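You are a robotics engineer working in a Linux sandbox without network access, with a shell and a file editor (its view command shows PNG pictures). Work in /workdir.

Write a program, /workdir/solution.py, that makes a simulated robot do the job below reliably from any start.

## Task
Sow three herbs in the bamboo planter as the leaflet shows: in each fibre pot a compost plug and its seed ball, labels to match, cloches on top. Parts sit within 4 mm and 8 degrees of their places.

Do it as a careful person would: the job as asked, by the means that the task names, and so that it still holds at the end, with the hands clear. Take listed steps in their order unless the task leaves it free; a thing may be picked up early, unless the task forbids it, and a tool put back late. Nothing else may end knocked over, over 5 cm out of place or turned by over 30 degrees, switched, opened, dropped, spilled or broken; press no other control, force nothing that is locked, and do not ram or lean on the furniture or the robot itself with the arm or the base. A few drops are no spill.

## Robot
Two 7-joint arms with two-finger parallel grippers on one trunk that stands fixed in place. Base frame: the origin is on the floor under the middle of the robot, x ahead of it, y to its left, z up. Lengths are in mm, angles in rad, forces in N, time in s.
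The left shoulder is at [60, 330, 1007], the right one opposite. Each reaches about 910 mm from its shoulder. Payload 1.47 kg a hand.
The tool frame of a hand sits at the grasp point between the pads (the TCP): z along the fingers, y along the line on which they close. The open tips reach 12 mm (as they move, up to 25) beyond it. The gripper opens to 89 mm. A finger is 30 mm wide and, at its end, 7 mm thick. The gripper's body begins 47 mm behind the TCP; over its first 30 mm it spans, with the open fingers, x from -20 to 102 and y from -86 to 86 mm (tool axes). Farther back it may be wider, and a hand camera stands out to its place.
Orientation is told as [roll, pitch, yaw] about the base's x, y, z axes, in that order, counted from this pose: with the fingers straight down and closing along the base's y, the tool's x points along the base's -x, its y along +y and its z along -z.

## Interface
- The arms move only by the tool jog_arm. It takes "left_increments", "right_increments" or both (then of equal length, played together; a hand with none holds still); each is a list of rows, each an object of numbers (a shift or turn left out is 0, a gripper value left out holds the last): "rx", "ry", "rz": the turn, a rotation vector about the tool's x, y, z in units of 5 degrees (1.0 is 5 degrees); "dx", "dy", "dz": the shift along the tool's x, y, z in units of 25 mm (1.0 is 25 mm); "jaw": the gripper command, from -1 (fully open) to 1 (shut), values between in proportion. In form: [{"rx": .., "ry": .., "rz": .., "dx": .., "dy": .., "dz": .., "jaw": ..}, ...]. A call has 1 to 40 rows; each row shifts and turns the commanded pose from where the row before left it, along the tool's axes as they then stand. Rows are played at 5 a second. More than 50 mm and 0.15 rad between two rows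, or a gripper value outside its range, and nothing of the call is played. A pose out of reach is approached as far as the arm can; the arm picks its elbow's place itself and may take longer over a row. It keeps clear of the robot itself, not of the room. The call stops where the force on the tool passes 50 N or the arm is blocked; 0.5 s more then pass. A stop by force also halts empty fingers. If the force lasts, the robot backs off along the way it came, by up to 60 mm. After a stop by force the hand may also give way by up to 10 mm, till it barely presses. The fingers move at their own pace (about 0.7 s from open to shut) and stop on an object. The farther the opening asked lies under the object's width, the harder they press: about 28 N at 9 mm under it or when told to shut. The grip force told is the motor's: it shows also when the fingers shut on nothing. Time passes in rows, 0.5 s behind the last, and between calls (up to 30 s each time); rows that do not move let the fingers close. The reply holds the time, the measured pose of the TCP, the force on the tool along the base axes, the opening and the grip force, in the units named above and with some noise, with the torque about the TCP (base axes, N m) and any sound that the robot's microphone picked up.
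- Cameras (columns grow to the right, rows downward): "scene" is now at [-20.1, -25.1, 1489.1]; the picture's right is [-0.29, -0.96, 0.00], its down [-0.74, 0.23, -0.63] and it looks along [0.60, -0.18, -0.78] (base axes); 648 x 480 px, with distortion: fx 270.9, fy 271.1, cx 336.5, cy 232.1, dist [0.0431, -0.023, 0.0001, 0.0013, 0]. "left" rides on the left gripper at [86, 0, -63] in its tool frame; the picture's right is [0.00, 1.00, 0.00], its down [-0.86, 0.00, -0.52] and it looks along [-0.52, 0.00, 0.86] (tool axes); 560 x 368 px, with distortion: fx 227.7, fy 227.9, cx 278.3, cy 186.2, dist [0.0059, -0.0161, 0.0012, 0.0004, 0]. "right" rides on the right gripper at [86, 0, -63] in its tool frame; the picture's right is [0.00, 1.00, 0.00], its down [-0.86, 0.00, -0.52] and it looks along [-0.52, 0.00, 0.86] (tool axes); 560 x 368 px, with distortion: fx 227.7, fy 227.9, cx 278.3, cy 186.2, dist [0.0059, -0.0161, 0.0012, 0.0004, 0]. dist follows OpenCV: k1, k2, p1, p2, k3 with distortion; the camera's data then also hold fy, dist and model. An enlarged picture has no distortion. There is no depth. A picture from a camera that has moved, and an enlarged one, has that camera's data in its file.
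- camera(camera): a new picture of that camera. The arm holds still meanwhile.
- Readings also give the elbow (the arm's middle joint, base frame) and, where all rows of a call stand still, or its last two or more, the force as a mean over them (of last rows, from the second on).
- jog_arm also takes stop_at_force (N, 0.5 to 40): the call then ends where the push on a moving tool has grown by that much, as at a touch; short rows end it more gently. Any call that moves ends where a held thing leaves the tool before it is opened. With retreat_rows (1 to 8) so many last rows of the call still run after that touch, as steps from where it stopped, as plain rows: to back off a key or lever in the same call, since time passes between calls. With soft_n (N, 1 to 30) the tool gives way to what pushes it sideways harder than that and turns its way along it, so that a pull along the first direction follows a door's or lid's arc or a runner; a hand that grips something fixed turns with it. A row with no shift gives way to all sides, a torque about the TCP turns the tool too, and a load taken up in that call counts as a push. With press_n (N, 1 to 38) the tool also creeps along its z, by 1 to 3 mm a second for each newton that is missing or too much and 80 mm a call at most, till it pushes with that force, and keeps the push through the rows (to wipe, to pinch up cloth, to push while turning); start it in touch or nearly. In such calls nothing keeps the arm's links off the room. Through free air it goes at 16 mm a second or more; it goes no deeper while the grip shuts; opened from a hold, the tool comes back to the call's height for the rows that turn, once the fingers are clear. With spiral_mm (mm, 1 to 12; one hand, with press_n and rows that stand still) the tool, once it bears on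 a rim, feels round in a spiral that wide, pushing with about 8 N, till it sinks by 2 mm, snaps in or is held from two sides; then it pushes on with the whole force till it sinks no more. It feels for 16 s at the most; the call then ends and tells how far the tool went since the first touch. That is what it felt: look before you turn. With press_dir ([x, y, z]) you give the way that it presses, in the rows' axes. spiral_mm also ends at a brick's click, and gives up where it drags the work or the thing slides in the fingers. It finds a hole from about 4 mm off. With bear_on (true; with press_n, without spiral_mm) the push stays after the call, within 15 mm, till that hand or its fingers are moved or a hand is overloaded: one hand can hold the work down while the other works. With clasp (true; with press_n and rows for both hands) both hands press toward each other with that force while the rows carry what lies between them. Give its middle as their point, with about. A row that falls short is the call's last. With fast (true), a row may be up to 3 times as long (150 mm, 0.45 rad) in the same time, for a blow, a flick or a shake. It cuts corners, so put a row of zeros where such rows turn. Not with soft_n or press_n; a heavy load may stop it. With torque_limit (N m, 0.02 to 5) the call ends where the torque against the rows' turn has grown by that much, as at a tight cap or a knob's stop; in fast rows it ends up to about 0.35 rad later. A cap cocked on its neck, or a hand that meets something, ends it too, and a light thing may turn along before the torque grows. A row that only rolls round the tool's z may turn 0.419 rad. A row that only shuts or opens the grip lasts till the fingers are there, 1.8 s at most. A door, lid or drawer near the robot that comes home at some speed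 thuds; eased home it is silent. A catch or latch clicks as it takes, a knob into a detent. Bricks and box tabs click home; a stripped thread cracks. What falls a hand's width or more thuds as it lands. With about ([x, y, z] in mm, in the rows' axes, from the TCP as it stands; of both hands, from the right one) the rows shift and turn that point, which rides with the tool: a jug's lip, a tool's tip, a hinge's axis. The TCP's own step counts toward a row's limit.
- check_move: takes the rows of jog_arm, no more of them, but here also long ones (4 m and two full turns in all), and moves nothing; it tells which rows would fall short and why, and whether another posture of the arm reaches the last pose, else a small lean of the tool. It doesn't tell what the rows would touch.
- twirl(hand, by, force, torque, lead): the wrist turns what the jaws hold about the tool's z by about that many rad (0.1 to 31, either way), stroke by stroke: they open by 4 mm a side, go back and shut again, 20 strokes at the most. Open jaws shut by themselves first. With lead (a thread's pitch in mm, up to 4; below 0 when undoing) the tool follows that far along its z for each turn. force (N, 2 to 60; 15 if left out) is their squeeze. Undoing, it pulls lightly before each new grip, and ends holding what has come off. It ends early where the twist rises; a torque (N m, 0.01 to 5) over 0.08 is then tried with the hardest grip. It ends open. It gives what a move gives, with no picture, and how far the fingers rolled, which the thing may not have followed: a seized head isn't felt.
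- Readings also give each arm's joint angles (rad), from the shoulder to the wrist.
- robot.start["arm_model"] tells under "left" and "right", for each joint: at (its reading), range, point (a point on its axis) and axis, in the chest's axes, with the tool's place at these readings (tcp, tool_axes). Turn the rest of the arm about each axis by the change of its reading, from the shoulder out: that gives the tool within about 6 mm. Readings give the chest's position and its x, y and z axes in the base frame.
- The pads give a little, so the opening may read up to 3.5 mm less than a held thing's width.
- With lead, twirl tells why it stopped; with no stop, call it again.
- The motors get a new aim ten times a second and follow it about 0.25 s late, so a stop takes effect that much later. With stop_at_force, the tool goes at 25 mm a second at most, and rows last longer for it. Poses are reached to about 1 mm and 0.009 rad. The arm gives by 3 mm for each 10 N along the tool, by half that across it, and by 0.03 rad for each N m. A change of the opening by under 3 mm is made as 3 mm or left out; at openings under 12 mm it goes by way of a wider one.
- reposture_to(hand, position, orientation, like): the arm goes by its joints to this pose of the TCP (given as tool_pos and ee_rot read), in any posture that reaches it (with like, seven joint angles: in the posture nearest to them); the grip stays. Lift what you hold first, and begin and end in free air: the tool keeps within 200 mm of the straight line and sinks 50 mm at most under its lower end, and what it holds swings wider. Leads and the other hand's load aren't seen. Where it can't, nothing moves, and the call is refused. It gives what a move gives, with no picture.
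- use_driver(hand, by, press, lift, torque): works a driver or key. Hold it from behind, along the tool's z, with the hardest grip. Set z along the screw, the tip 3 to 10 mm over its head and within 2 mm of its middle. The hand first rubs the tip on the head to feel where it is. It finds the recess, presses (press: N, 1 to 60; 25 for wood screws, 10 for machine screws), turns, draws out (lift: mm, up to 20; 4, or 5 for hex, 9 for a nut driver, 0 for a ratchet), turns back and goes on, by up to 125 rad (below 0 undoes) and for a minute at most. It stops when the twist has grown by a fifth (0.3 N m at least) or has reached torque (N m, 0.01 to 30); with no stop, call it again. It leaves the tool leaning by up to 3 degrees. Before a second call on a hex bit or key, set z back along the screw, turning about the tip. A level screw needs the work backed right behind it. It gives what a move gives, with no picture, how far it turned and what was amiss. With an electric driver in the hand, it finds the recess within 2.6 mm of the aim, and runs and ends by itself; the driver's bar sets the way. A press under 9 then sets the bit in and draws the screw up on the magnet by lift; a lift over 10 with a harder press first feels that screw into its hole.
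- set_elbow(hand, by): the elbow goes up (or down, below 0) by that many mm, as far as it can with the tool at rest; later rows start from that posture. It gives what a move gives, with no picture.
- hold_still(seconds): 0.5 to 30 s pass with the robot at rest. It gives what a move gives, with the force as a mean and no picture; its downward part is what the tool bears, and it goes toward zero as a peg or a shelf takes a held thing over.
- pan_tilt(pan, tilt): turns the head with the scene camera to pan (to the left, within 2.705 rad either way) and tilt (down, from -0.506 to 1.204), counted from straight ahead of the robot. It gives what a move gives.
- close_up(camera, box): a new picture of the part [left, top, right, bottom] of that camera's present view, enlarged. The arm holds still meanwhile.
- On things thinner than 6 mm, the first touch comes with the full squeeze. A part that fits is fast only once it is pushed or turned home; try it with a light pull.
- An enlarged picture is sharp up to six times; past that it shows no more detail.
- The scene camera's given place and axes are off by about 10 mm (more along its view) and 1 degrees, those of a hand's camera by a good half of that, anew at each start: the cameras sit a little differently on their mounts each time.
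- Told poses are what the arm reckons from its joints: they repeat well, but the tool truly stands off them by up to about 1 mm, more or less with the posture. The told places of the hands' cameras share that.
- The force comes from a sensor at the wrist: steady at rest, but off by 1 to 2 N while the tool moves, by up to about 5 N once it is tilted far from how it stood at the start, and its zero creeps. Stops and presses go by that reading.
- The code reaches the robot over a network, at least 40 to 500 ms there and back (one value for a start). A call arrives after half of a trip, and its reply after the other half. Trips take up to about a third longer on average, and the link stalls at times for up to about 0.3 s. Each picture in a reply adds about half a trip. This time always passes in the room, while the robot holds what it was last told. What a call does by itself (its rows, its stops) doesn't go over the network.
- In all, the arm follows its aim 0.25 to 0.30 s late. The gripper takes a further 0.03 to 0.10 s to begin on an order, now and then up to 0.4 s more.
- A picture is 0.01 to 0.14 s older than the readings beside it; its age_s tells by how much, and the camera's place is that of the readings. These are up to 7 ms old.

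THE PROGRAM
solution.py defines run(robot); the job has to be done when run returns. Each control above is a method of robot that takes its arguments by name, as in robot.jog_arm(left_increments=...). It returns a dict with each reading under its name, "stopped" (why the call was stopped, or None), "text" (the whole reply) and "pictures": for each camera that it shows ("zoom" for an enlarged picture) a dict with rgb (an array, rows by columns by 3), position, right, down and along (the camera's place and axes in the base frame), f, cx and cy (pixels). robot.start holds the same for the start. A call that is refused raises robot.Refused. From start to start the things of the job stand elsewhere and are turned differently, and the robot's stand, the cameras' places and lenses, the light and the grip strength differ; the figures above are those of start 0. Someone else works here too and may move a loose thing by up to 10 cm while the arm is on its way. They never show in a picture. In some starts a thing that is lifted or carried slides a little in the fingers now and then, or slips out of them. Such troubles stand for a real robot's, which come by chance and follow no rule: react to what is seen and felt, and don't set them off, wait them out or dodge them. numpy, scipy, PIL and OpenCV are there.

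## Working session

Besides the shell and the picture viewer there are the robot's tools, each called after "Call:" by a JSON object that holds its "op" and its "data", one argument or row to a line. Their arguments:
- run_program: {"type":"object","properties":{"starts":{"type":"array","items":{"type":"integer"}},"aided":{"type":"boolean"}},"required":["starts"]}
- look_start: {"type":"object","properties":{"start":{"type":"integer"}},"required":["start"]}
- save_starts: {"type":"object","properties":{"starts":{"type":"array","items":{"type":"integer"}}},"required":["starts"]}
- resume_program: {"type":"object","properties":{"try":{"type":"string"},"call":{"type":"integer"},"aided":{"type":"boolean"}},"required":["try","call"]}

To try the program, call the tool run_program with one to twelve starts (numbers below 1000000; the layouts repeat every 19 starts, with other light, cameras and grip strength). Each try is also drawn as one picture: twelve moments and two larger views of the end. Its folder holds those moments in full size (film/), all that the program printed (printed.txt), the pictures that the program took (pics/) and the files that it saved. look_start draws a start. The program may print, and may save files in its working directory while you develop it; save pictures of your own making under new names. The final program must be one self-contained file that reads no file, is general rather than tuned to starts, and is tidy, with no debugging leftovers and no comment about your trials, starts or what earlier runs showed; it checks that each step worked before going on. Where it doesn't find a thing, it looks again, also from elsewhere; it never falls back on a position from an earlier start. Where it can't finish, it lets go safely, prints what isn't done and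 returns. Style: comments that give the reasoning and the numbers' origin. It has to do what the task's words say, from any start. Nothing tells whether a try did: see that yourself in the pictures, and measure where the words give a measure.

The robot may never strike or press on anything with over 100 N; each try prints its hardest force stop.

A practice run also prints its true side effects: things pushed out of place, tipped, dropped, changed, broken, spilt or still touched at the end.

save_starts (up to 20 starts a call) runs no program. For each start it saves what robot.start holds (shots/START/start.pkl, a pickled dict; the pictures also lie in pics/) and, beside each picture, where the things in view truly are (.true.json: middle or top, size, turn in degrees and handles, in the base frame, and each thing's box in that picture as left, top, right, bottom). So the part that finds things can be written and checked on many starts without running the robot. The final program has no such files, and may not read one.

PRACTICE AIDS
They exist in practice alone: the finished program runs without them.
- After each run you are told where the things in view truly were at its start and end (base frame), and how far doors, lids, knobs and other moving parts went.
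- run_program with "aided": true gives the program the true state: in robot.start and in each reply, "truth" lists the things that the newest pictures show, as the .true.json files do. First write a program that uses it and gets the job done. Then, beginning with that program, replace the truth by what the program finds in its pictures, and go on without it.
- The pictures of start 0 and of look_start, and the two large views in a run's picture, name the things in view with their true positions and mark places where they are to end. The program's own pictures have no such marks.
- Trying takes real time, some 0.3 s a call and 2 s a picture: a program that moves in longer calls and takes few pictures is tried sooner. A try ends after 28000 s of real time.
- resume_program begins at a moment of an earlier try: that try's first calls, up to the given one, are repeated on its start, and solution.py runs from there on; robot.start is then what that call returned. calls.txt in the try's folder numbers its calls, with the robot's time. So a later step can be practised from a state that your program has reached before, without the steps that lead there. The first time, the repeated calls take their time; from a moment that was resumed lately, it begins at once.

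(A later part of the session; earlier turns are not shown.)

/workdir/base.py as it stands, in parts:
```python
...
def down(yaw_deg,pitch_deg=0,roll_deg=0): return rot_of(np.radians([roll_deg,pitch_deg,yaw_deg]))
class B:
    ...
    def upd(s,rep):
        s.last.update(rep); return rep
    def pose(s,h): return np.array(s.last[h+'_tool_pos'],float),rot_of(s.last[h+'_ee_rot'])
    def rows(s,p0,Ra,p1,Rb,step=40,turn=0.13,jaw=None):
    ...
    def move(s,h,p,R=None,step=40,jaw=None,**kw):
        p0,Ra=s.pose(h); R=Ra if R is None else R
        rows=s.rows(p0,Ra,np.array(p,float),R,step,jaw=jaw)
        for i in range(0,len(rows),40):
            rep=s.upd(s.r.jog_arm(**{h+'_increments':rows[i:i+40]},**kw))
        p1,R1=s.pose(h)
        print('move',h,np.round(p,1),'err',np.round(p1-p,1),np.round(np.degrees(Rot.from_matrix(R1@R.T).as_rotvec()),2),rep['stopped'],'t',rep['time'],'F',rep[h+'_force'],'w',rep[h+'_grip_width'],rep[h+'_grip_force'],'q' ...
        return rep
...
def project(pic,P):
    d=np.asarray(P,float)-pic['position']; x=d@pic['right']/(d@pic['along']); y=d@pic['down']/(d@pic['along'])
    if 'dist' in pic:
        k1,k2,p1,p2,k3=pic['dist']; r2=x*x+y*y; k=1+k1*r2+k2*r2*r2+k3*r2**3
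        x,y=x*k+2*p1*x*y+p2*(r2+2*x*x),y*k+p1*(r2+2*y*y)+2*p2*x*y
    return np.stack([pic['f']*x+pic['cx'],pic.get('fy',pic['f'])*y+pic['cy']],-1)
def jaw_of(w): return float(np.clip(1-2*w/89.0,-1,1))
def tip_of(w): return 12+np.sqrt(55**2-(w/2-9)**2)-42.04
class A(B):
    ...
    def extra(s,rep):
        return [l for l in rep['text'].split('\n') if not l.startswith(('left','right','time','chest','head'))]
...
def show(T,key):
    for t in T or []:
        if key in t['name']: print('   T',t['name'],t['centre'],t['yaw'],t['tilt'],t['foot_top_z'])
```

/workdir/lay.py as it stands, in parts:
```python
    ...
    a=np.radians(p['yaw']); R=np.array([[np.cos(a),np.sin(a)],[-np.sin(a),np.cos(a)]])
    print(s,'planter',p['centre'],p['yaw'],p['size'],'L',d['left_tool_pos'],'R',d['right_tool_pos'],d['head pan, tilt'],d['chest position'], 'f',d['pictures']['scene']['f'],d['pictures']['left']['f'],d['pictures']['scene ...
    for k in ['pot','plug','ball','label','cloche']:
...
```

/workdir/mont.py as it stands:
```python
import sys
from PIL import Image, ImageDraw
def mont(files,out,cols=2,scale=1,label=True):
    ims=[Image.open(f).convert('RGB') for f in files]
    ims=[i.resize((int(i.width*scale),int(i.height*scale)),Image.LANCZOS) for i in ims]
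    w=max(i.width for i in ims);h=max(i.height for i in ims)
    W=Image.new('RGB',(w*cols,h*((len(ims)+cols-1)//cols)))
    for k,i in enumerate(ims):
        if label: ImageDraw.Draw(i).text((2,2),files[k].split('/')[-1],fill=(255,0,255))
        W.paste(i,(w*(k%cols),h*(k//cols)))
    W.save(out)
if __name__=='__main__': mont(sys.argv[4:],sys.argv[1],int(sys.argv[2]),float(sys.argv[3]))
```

```bash
cd /workdir/runs/005_start0; grep -v '^go.*\[\]$' printed.txt | cut -c1-230 | head -70;  python3 ../../mont.py ../../m0.png 3 1.1 labpre0z_zoom.png labpre2z_zoom.png labup1z_zoom.png labhold0z_zoom.png labhold2z_zoom.png labscene1z_zoom.png clopre2_right.png clohold2_right.png endz_zoom.png
```

```text
move left [ 400  330 1100] err [-0.3  0.1 -0.1] [-0.17 -0.11 -0.  ] None t 2.5 F [0.1, -0.4, -0.2] w 88.8 0.1 q [0.229, -0.471, -0.173, 2.101, -0.075, 1.504, -3.063] []
grip 0 -> 2.3 25.0 [665.8, -356.6, 844.4] F [-0.2, 0.1, -0.1] []
   T red basil label [642.0, -116.0, 827.0] -43.0 0 [780.0, 873.0]
[ 641.69479718 -115.61052034]
go [ 641.7 -115.6  840. ] 137.0 0 err [-0.8 -0.8  4.5] [-0.1  0.1  0.1] F [-0.3, 1.6, 0.2] w 2.3 24.6 q [-0.2  0.8  0.8  1.5 -0.6  1.1  1.4] ['stopped in row 13 (right hand): the force on the tool changed by as much as was asked; 
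   T red basil label [641.0, -117.0, 795.0] -43.0 0 [748.0, 841.0]
grip 20 -> 20.1 0.0 [641.0, -116.7, 844.5] F [-0.1, 0.0, -0.1] []
   T red basil label [642.0, -115.0, 794.0] -43.0 3 [748.0, 841.0]
grip 0 -> 2.3 24.4 [699.1, -389.3, 843.8] F [0.1, 0.2, 0.1] []
   T yellow dill label [707.0, -176.0, 828.0] -43.0 0 [781.0, 874.0]
[ 706.05392292 -175.62637602]
go [ 703.8 -173.5  839.6] 137.0 15 err [-1.  -0.3  4.2] [0.2 0.2 0.2] F [-0.2, 0.0, 0.3] w 2.3 24.3 q [-0.2  0.8  0.7  1.4 -0.8  1.   1.5] ['stopped in row 13 (right hand): the force on the tool changed by as much as was asked; th
   T yellow dill label [705.0, -176.0, 795.0] -43.0 0 [748.0, 841.0]
grip 20 -> 20.1 0.1 [702.9, -173.9, 843.8] F [-0.2, 0.0, -0.2] []
   T yellow dill label [705.0, -176.0, 794.0] -43.0 0 [748.0, 841.0]
grip 0 -> 2.3 25.2 [626.4, -318.9, 844.0] F [-0.3, 0.3, -0.1] []
   T blue parsley label [769.0, -236.0, 823.0] -43.0 0 [777.0, 870.0]
[ 770.41304867 -235.64223171]
go [ 766.7 -232.2  838.9] 137.0 25 err [0.7 0.8 7.7] [-0.1  0.2  0.1] F [-0.4, 0.2, 0.3] w 2.3 24.7 q [-0.1  0.9  0.6  1.3 -1.   1.   1.5] ['stopped in row 13 (right hand): the force on the tool changed by as much as was asked; th
   T blue parsley label [770.0, -235.0, 794.0] -43.0 0 [748.0, 841.0]
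grip 20 -> 20.1 0.1 [767.4, -231.5, 846.5] F [-0.2, 0.3, -0.3] []
   T blue parsley label [768.0, -237.0, 794.0] -43.0 3 [748.0, 841.0]
grip 10 -> 18.2 19.3 [724.7, -495.4, 833.8] F [0.0, 0.3, -0.2] []
   T clear cloche [733.0, -277.0, 906.0] -29.0 0 [865.0, 946.0]
   T clear cloche [826.0, -371.0, 780.0] -29.0 0 [740.0, 820.0]
   T clear cloche [847.0, -565.0, 780.0] -40.0 0 [740.0, 820.0]
go [ 737.1 -277.3  863.6] 180 20 err [0.1 0.3 4.1] [-0.2 -0.2  0.1] F [0.0, -0.4, 0.1] w 18.2 19.4 q [-0.5  0.7  0.8  1.6 -0.8  0.7  0.6] ['stopped in row 6 (right hand): the force on the tool changed by as much as was asked; the 
grip 40 -> 39.6 0.0 [736.3, -276.8, 867.7] F [0.0, -0.1, 0.2] []
   T clear cloche [732.0, -278.0, 814.0] -29.0 0 [774.0, 854.0]
   T clear cloche [826.0, -371.0, 780.0] -29.0 0 [740.0, 820.0]
   T clear cloche [847.0, -565.0, 780.0] -40.0 0 [740.0, 820.0]
grip 10 -> 18.2 19.7 [820.4, -370.6, 834.8] F [-0.3, 0.3, 0.1] []
   T clear cloche [732.0, -278.0, 814.0] -29.0 0 [774.0, 854.0]
   T clear cloche [670.0, -219.0, 904.0] -26.0 0 [864.0, 944.0]
   T clear cloche [847.0, -565.0, 780.0] -40.0 0 [740.0, 820.0]
go [ 662.6 -217.3  863.8] 180 40 err [0.2 0.2 4.8] [-0.2  0.1  0.4] F [0.0, -0.3, 0.1] w 18.2 19.1 q [ 0.1  0.4 -0.   2.1 -1.3  0.   1.4] ['stopped in row 6 (right hand): the force on the tool changed by as much as was asked; the 
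grip 40 -> 39.6 0.1 [661.7, -216.8, 867.5] F [0.0, 0.4, 0.0] []
   T clear cloche [732.0, -278.0, 814.0] -29.0 0 [774.0, 854.0]
   T clear cloche [669.0, -218.0, 814.0] -26.0 0 [774.0, 854.0]
   T clear cloche [847.0, -565.0, 780.0] -40.0 0 [740.0, 820.0]
grip 10 -> 18.2 20.6 [837.8, -561.6, 833.2] F [-0.1, 0.2, -0.1] []
   T clear cloche [732.0, -278.0, 814.0] -29.0 0 [774.0, 854.0]
   T clear cloche [669.0, -218.0, 814.0] -26.0 0 [774.0, 854.0]
   T clear cloche [604.0, -158.0, 906.0] -24.0 1 [866.0, 947.0]
go [ 593.3 -157.3  862.6] 180 50 err [-0.8 -0.1  4.2] [ 0.1 -0.1  0. ] F [-0.2, 0.2, -0.3] w 18.2 20.2 q [-0.   0.2  0.3  2.2 -2.1  0.3  2.3] ['stopped in row 5 (right hand): the force on the tool changed by as much as was asked; 
grip 40 -> 39.6 0.1 [592.5, -157.4, 866.7] F [-0.2, 0.0, -0.5] []
   T clear cloche [732.0, -278.0, 814.0] -29.0 0 [774.0, 854.0]
   T clear cloche [669.0, -218.0, 814.0] -26.0 0 [774.0, 854.0]
   T clear cloche [603.0, -158.0, 814.0] -24.0 0 [774.0, 854.0]
```

View /workdir/m0.png

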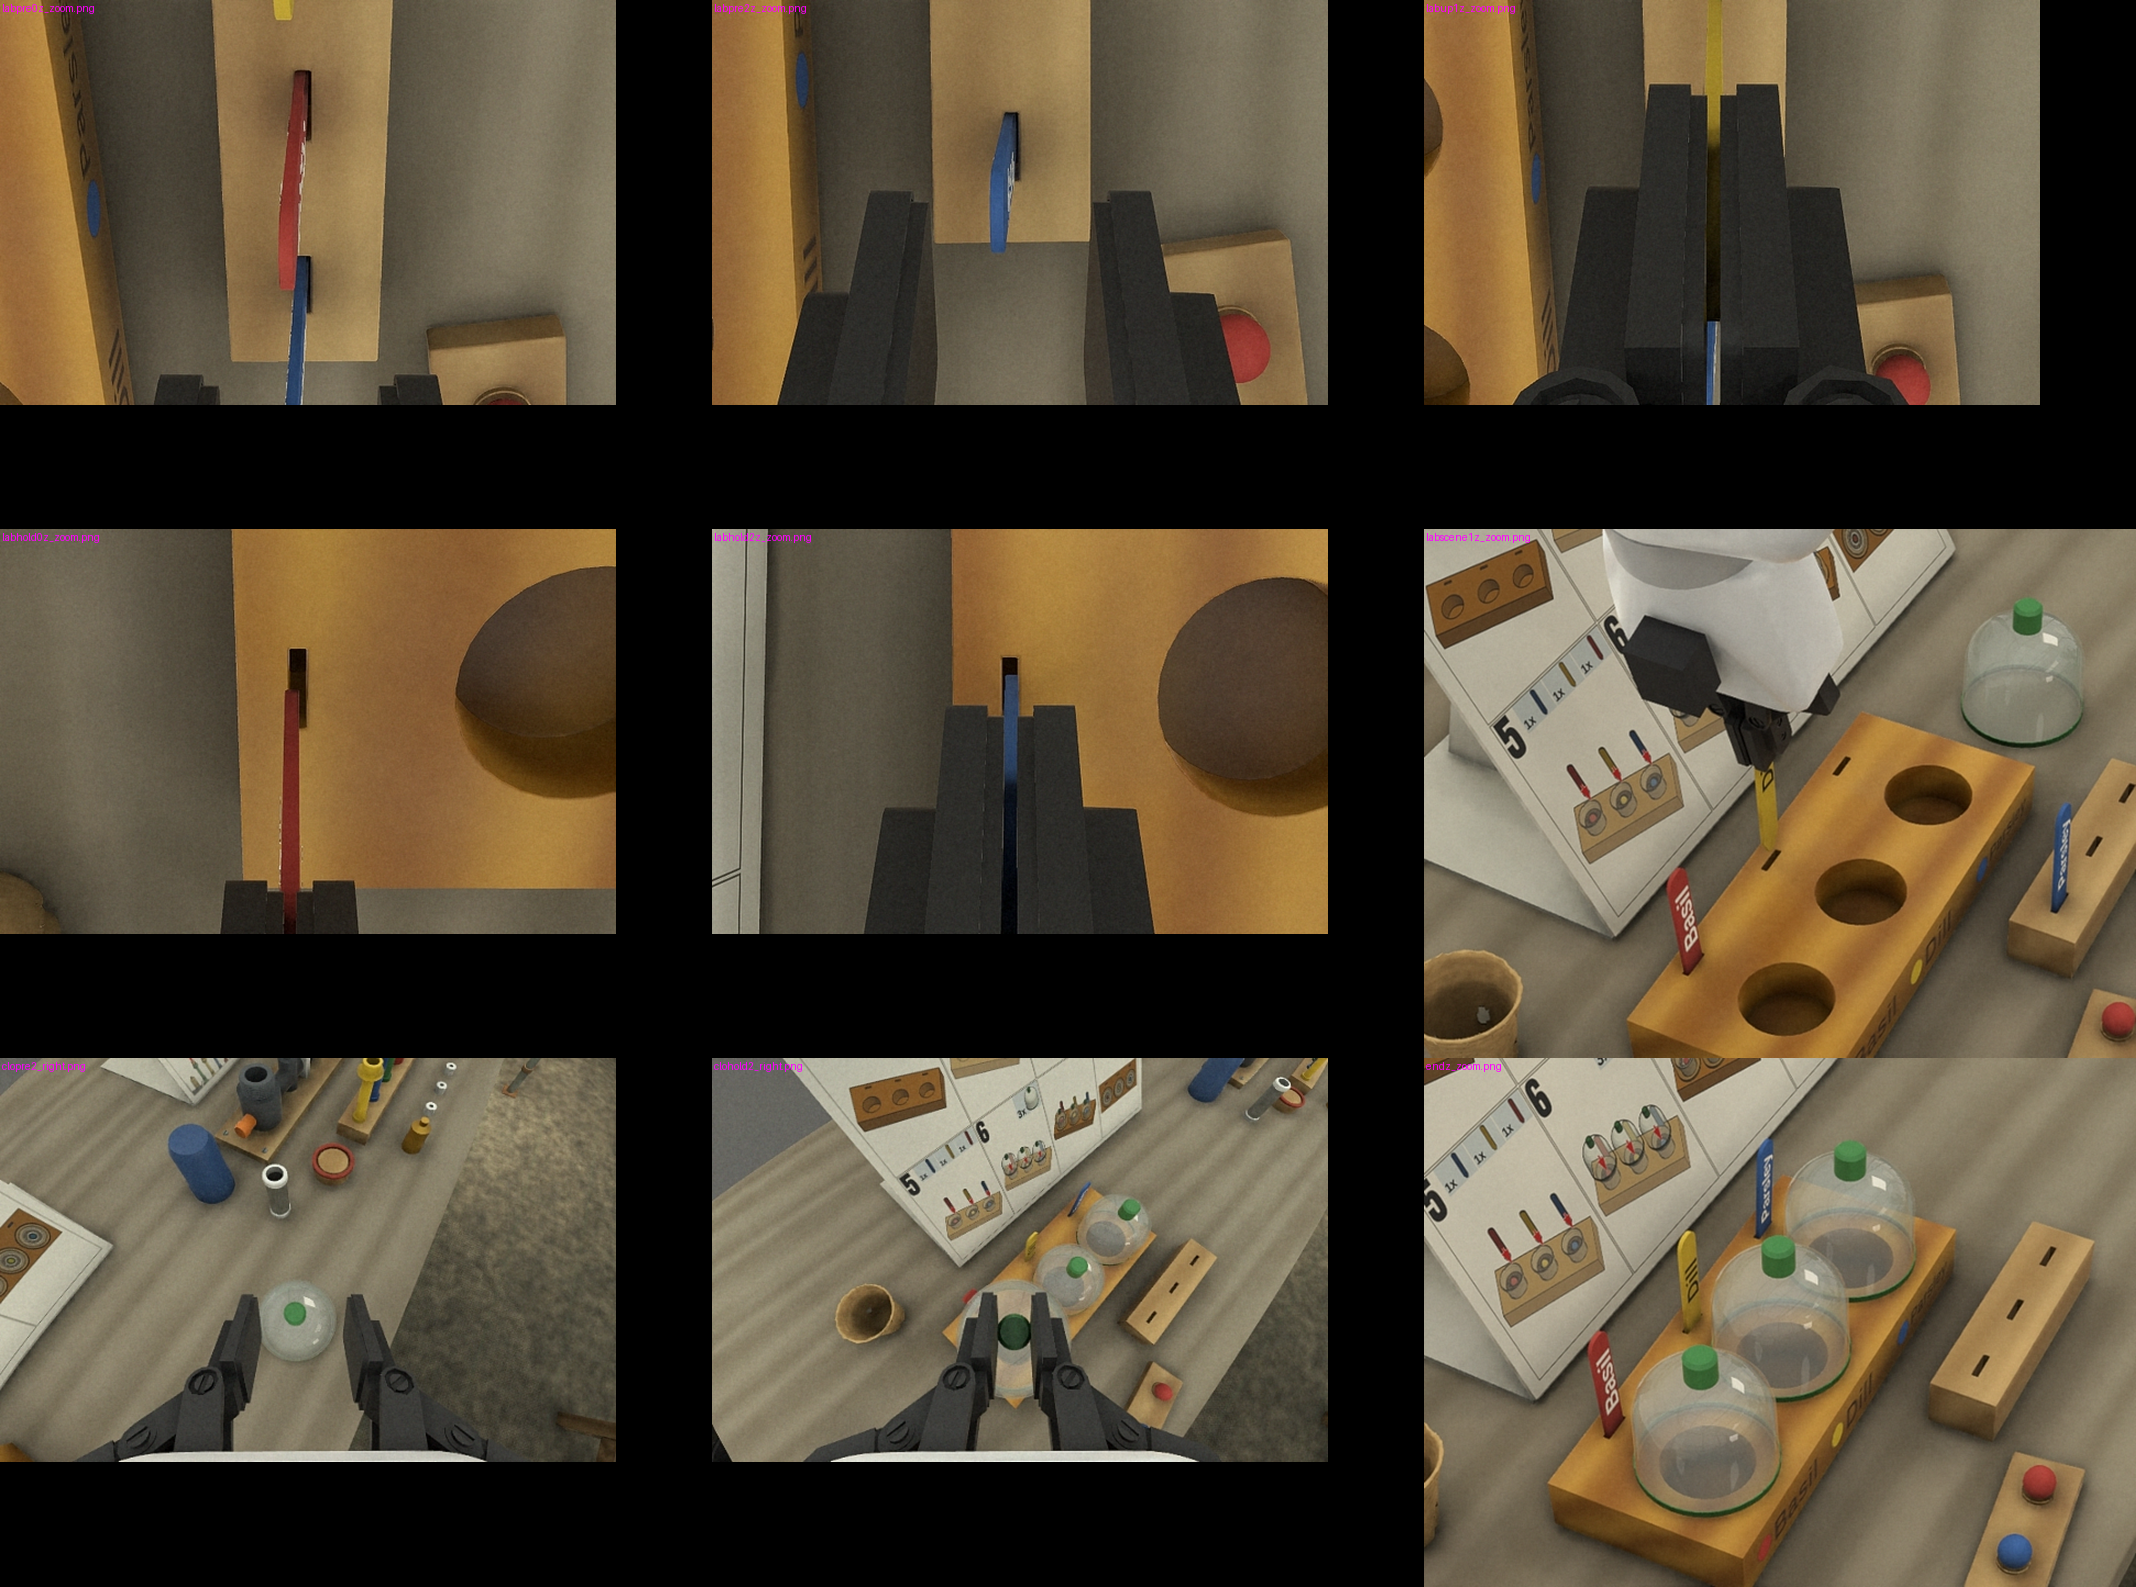

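```bash
cd /workdir; df -h . | tail -1; du -sh runs/*; cat base.py > solution.py; cat >> solution.py <<'E'
S=np.array([60,-330,1007.])
def margin(p,R):
    z=R[:,2]; d=p-247*z-S; a=d@z; r=np.linalg.norm(d-a*z)
    return 648.9-np.hypot(a,r-76)
class Lost(Exception): pass
class D(A):
    known={}
    def go(s,p,yaw=None,pitch=None,step=40,w=None,h='right',**kw):
        import io,contextlib
        f=io.StringIO()
        with contextlib.redirect_stdout(f): rep=A.go(s,p,yaw,pitch,step,w,h,**kw)
        ex=s.extra(rep); e=np.linalg.norm(s.pose(h)[0]-p)
        if (ex and not (kw and 'changed by as much' in ex[0] and len(ex)==1 and step<6)) or (e>3 and not ex): print(s.tag,rep['time'],f.getvalue().strip()[:200],[x[:150] for x in ex])
        if rep['stopped'] and 'left the tool' in rep['stopped']: raise Lost()
        return rep
    def grip(s,w,h='right'):
        rep=s.upd(s.r.jog_arm(**{h+'_increments':[{'jaw':jaw_of(w)}]}))
        if s.extra(rep): print(s.tag,'grip',s.extra(rep))
        return rep[h+'_grip_width'],rep[h+'_grip_force']
    def keep(s,name,rep,cam):
        pic=dict(list(rep['pictures'].values())[0]); pic['png']=cv2.imencode('.png',pic.pop('rgb')[...,::-1])[1]
        s.n+=1
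        pickle.dump(dict(pic=pic,cam=cam,truth=rep.get('truth'),known=[dict(t) for t in s.things],pose=s.pose('right'),width=s.last['right_grip_width'],q=s.last['right_joint angles'],yaw=s.yaw,pitch=s.pitch),open(f'{s.n:03d}_{name}.pkl','wb'))
    def note(s,rep):
        seen=list(rep.get('truth') or []); free=list(range(len(s.things)))
        pairs=sorted((np.linalg.norm(np.subtract(t['centre'],s.things[j]['centre']))if j!=s.held else np.linalg.norm(np.subtract(t['centre'],s.pose('right')[0]))*0.5,i,j) for i,t in enumerate(seen) for j in free if s.things[j]['name']==t['name'])
        ui=set();uj=set()
        for d,i,j in pairs:
            if i in ui or j in uj: continue
            ui.add(i);uj.add(j)
            if j!=s.held and d>2.5: print(s.tag,'MOVED',seen[i]['name'],s.things[j]['centre'],'->',seen[i]['centre'],'tilt',seen[i]['tilt'],'yaw',s.things[j]['yaw'],seen[i]['yaw'],'t',s.last['time'],'hand',s.last['right_tool_pos'])
            s.things[j].update(seen[i])
    def look(s,name,cam='right',P=None,w=140,full=True):
        if full:
            rep=s.r.camera(camera=cam); s.note(rep); s.keep(name,rep,cam); s.pics[cam]=rep['pictures'][cam]
        if P is not None:
            pic=s.pics[cam]; H,W=pic['rgb'].shape[:2]
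            u,v=project(pic,P); h=w*H/W
            l=int(np.clip(u-w/2,0,W-w)); t=int(np.clip(v-h/2,0,H-h))
            z=s.r.close_up(camera=cam,box=[l,t,l+w,int(t+h)]); s.note(z); s.keep(name+'_z',z,cam)
    def inhand(s,j):
        p,R=s.pose('right'); t=s.things[j]; return (R.T@(np.array(t['centre'])-p)).round(1),t['tilt']
def run(robot):
    b=D(robot); b.things=[dict(t) for t in robot.start['truth']]; b.held=None; b.pics={}; b.tag='start'
    b.upd(robot.jog_arm(left_increments=b.rows(*b.pose('left'),np.array([400,330,1100.]),down(0)))); 
    b.go([400,-560,1100],30,0)
    b.look('survey','scene',[600,-250,780],260)
    ids=lambda k:[j for j,t in enumerate(b.things) if k in t['name']]
    pl=b.things[ids('planter')[0]]
    def at(x,y,z=0):
        a=np.radians(pl['yaw']); return np.array([pl['centre'][0]+x*np.cos(a)-y*np.sin(a),pl['centre'][1]+x*np.sin(a)+y*np.cos(a),z])
    b.look('survey_pl','scene',at(0,-40,770),130,full=False)
    b.go([450,-400,1050],pl['yaw']+90,0)
    for i,(dy,pit,h,x,y) in enumerate([(90,0,950,0,-60),(90,15,1000,0,0),(180,10,940,20,-20),(270,25,1000,0,-40)]):
        b.go(at(x,y,h),pl['yaw']+dy,pit); b.look(f'cal{i}',P=at(0,0,774),w=300)
    b.go(at(0,-60,1000),pl['yaw']+180,0)
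    jobs=[('pot',None,k) for k in (1,0,-1)]+[('plug',None,k) for k in (1,0,-1)]+[('ball',c,k) for c,k in(('red',-1),('yellow',0),('blue',1))]+[('label',c,k) for c,k in(('red',-1),('yellow',0),('blue',1))]+[('cloche',None,k) for k in (1,0,-1)]
    done=set()
    for kind,col,k in jobs:
        j=[j for j in ids(kind) if j not in done and (col is None or col in b.things[j]['name'])][0]; done.add(j); t=b.things[j]
        for attempt in range(3):
            b.tag=f'{kind}{k}.{attempt}'; name=f'{kind}{k+1}'
            if t['tilt']>10 or t['foot_top_z'][0]>756 or t['foot_top_z'][0]<735: print(b.tag,'GIVE UP',t); break
            try:
                for _ in range(3):
                    p=np.array(t['centre'],float); foot=t['foot_top_z'][0]
                    yaw=pl['yaw']+180; yaw2=yaw; pitch=0
                    wo,wg,wr,hz,dep={'pot':(78,53,70,58,16),'plug':(60,39,52,43,6),'ball':(34,13,24,9,4),'label':(20,0,16,93,20),'cloche':(44,10,40,66,0)}[kind]
                    tipz=foot+hz-dep; tip=np.array([0,0,tip_of(wg+5)])
                    dest=at(88*k,47 if kind=='label' else -10,tipz-foot+{'pot':748,'plug':751,'ball':782,'label':748,'cloche':774}[kind])
                    if kind=='label': yaw=t['yaw']+180
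                    if kind=='cloche': yaw=180+np.degrees(np.arctan2(p[1]+330,p[0]-60)); yaw2=180; tip=np.array([-15,0,25.]); pitch=20
                    g=np.array([*p[:2],tipz]); up={'pot':75,'plug':85,'ball':100,'label':95,'cloche':115}[kind]
                    while pitch<55 and min(margin(g-down(yaw,pitch)@tip+[0,0,up],down(yaw,pitch)),margin(dest-down(yaw2,pitch)@tip+[0,0,up],down(yaw2,pitch)))<10: pitch+=5
                    G=g-down(yaw,pitch)@tip
                    cur=b.pose('right')[0]; zt=max(cur[2],920)
                    b.go([*cur[:2],zt]); b.go([*G[:2],max(G[2]+up,900)],yaw,pitch,w=wo)
                    b.look(name+'_pre',P=p+[0,0,15],w=200 if kind!='label' else 140)
                    if np.linalg.norm(p-t['centre'])<2: break
                b.go(G+[0,0,30]); b.go(G,step=20,stop_at_force=6); w=b.grip(wg); b.held=j
                if w[0]<wg+0.8: print(b.tag,'EMPTY',w); b.held=None; b.grip(wo); b.go(G+[0,0,up]); b.look(name+'_miss'); continue
                h0=(b.pose('right')[1].T@(p-b.pose('right')[0])).round(1)
                b.go(G+[0,0,30],step=15); b.go(G+[0,0,up]); b.look(name+'_up'); h1=b.inhand(j)
                dest[:2]=at(88*k,47 if kind=='label' else -10)[:2]
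                Dd=dest-down(yaw2,pitch)@tip; hov={'pot':40,'plug':62,'ball':45,'label':32,'cloche':42}[kind]
                b.go([*Dd[:2],max(G[2]+up,Dd[2]+hov)],yaw2); b.go(Dd+[0,0,hov]); b.look(name+'_hold',P=at(88*k,47 if kind=='label' else -10,800),w=140 if kind=='label' else 250); h2=b.inhand(j)
                if kind=='label': b.look(name+'_holdscene','scene',at(88*k,47,810),108)
                slid=max(np.abs(h2[0]-h0).max(),np.abs(h1[0]-h0).max())>2.2 or h2[1]>3
                print(b.tag,'SLID' if slid else 'ok','pitch',pitch,'grip',w,b.last['right_grip_width'],b.last['right_grip_force'],h0,h1,h2)
                off=at(88*k,47 if kind=='label' else -10)-t['centre']; off[2]=0
                if kind=='label' or np.linalg.norm(off)<1.5: off*=0
                Dd=Dd+off; b.go(Dd+[0,0,hov])
                try: b.go(Dd+[0,0,-4],step=4,stop_at_force=3)
                except Lost: pass
                if kind in('plug','ball'): b.go(b.pose('right')[0]+[0,0,1.5])
                b.grip(wr); b.go(Dd+[0,0,80]); b.look(name+'_in',P=at(88*k,47 if kind=='label' else -10,800),w=200); b.held=None
                e=np.array(t['centre'])-at(88*k,47 if kind=='label' else -10)
                if np.hypot(*e[:2])>2.6 or t['tilt']>5: print(b.tag,'BAD',e.round(1),t['tilt'])
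                break
            except Lost:
                print(b.tag,'LOST at',b.last['right_tool_pos'],b.last['time'],b.last['right_grip_width'],b.last['right_grip_force']); b.look(name+'_lost'); b.look(name+'_lostscene','scene',b.pose('right')[0]*[1,1,0]+[0,0,760],200)
                b.grip(wo); b.go(b.pose('right')[0]+[0,0,50]); b.look(name+'_lost2'); b.held=None; print('   now',t)
    b.go([480,-500,1000],150,10)
    b.look('end','scene',at(0,0,790),108)
E
```

```text
/dev/vda        252G  1.6G   80G   2% /
1.1M	runs/002_start1
25M	runs/003_start0
75M	runs/004_start0
79M	runs/005_start0
```

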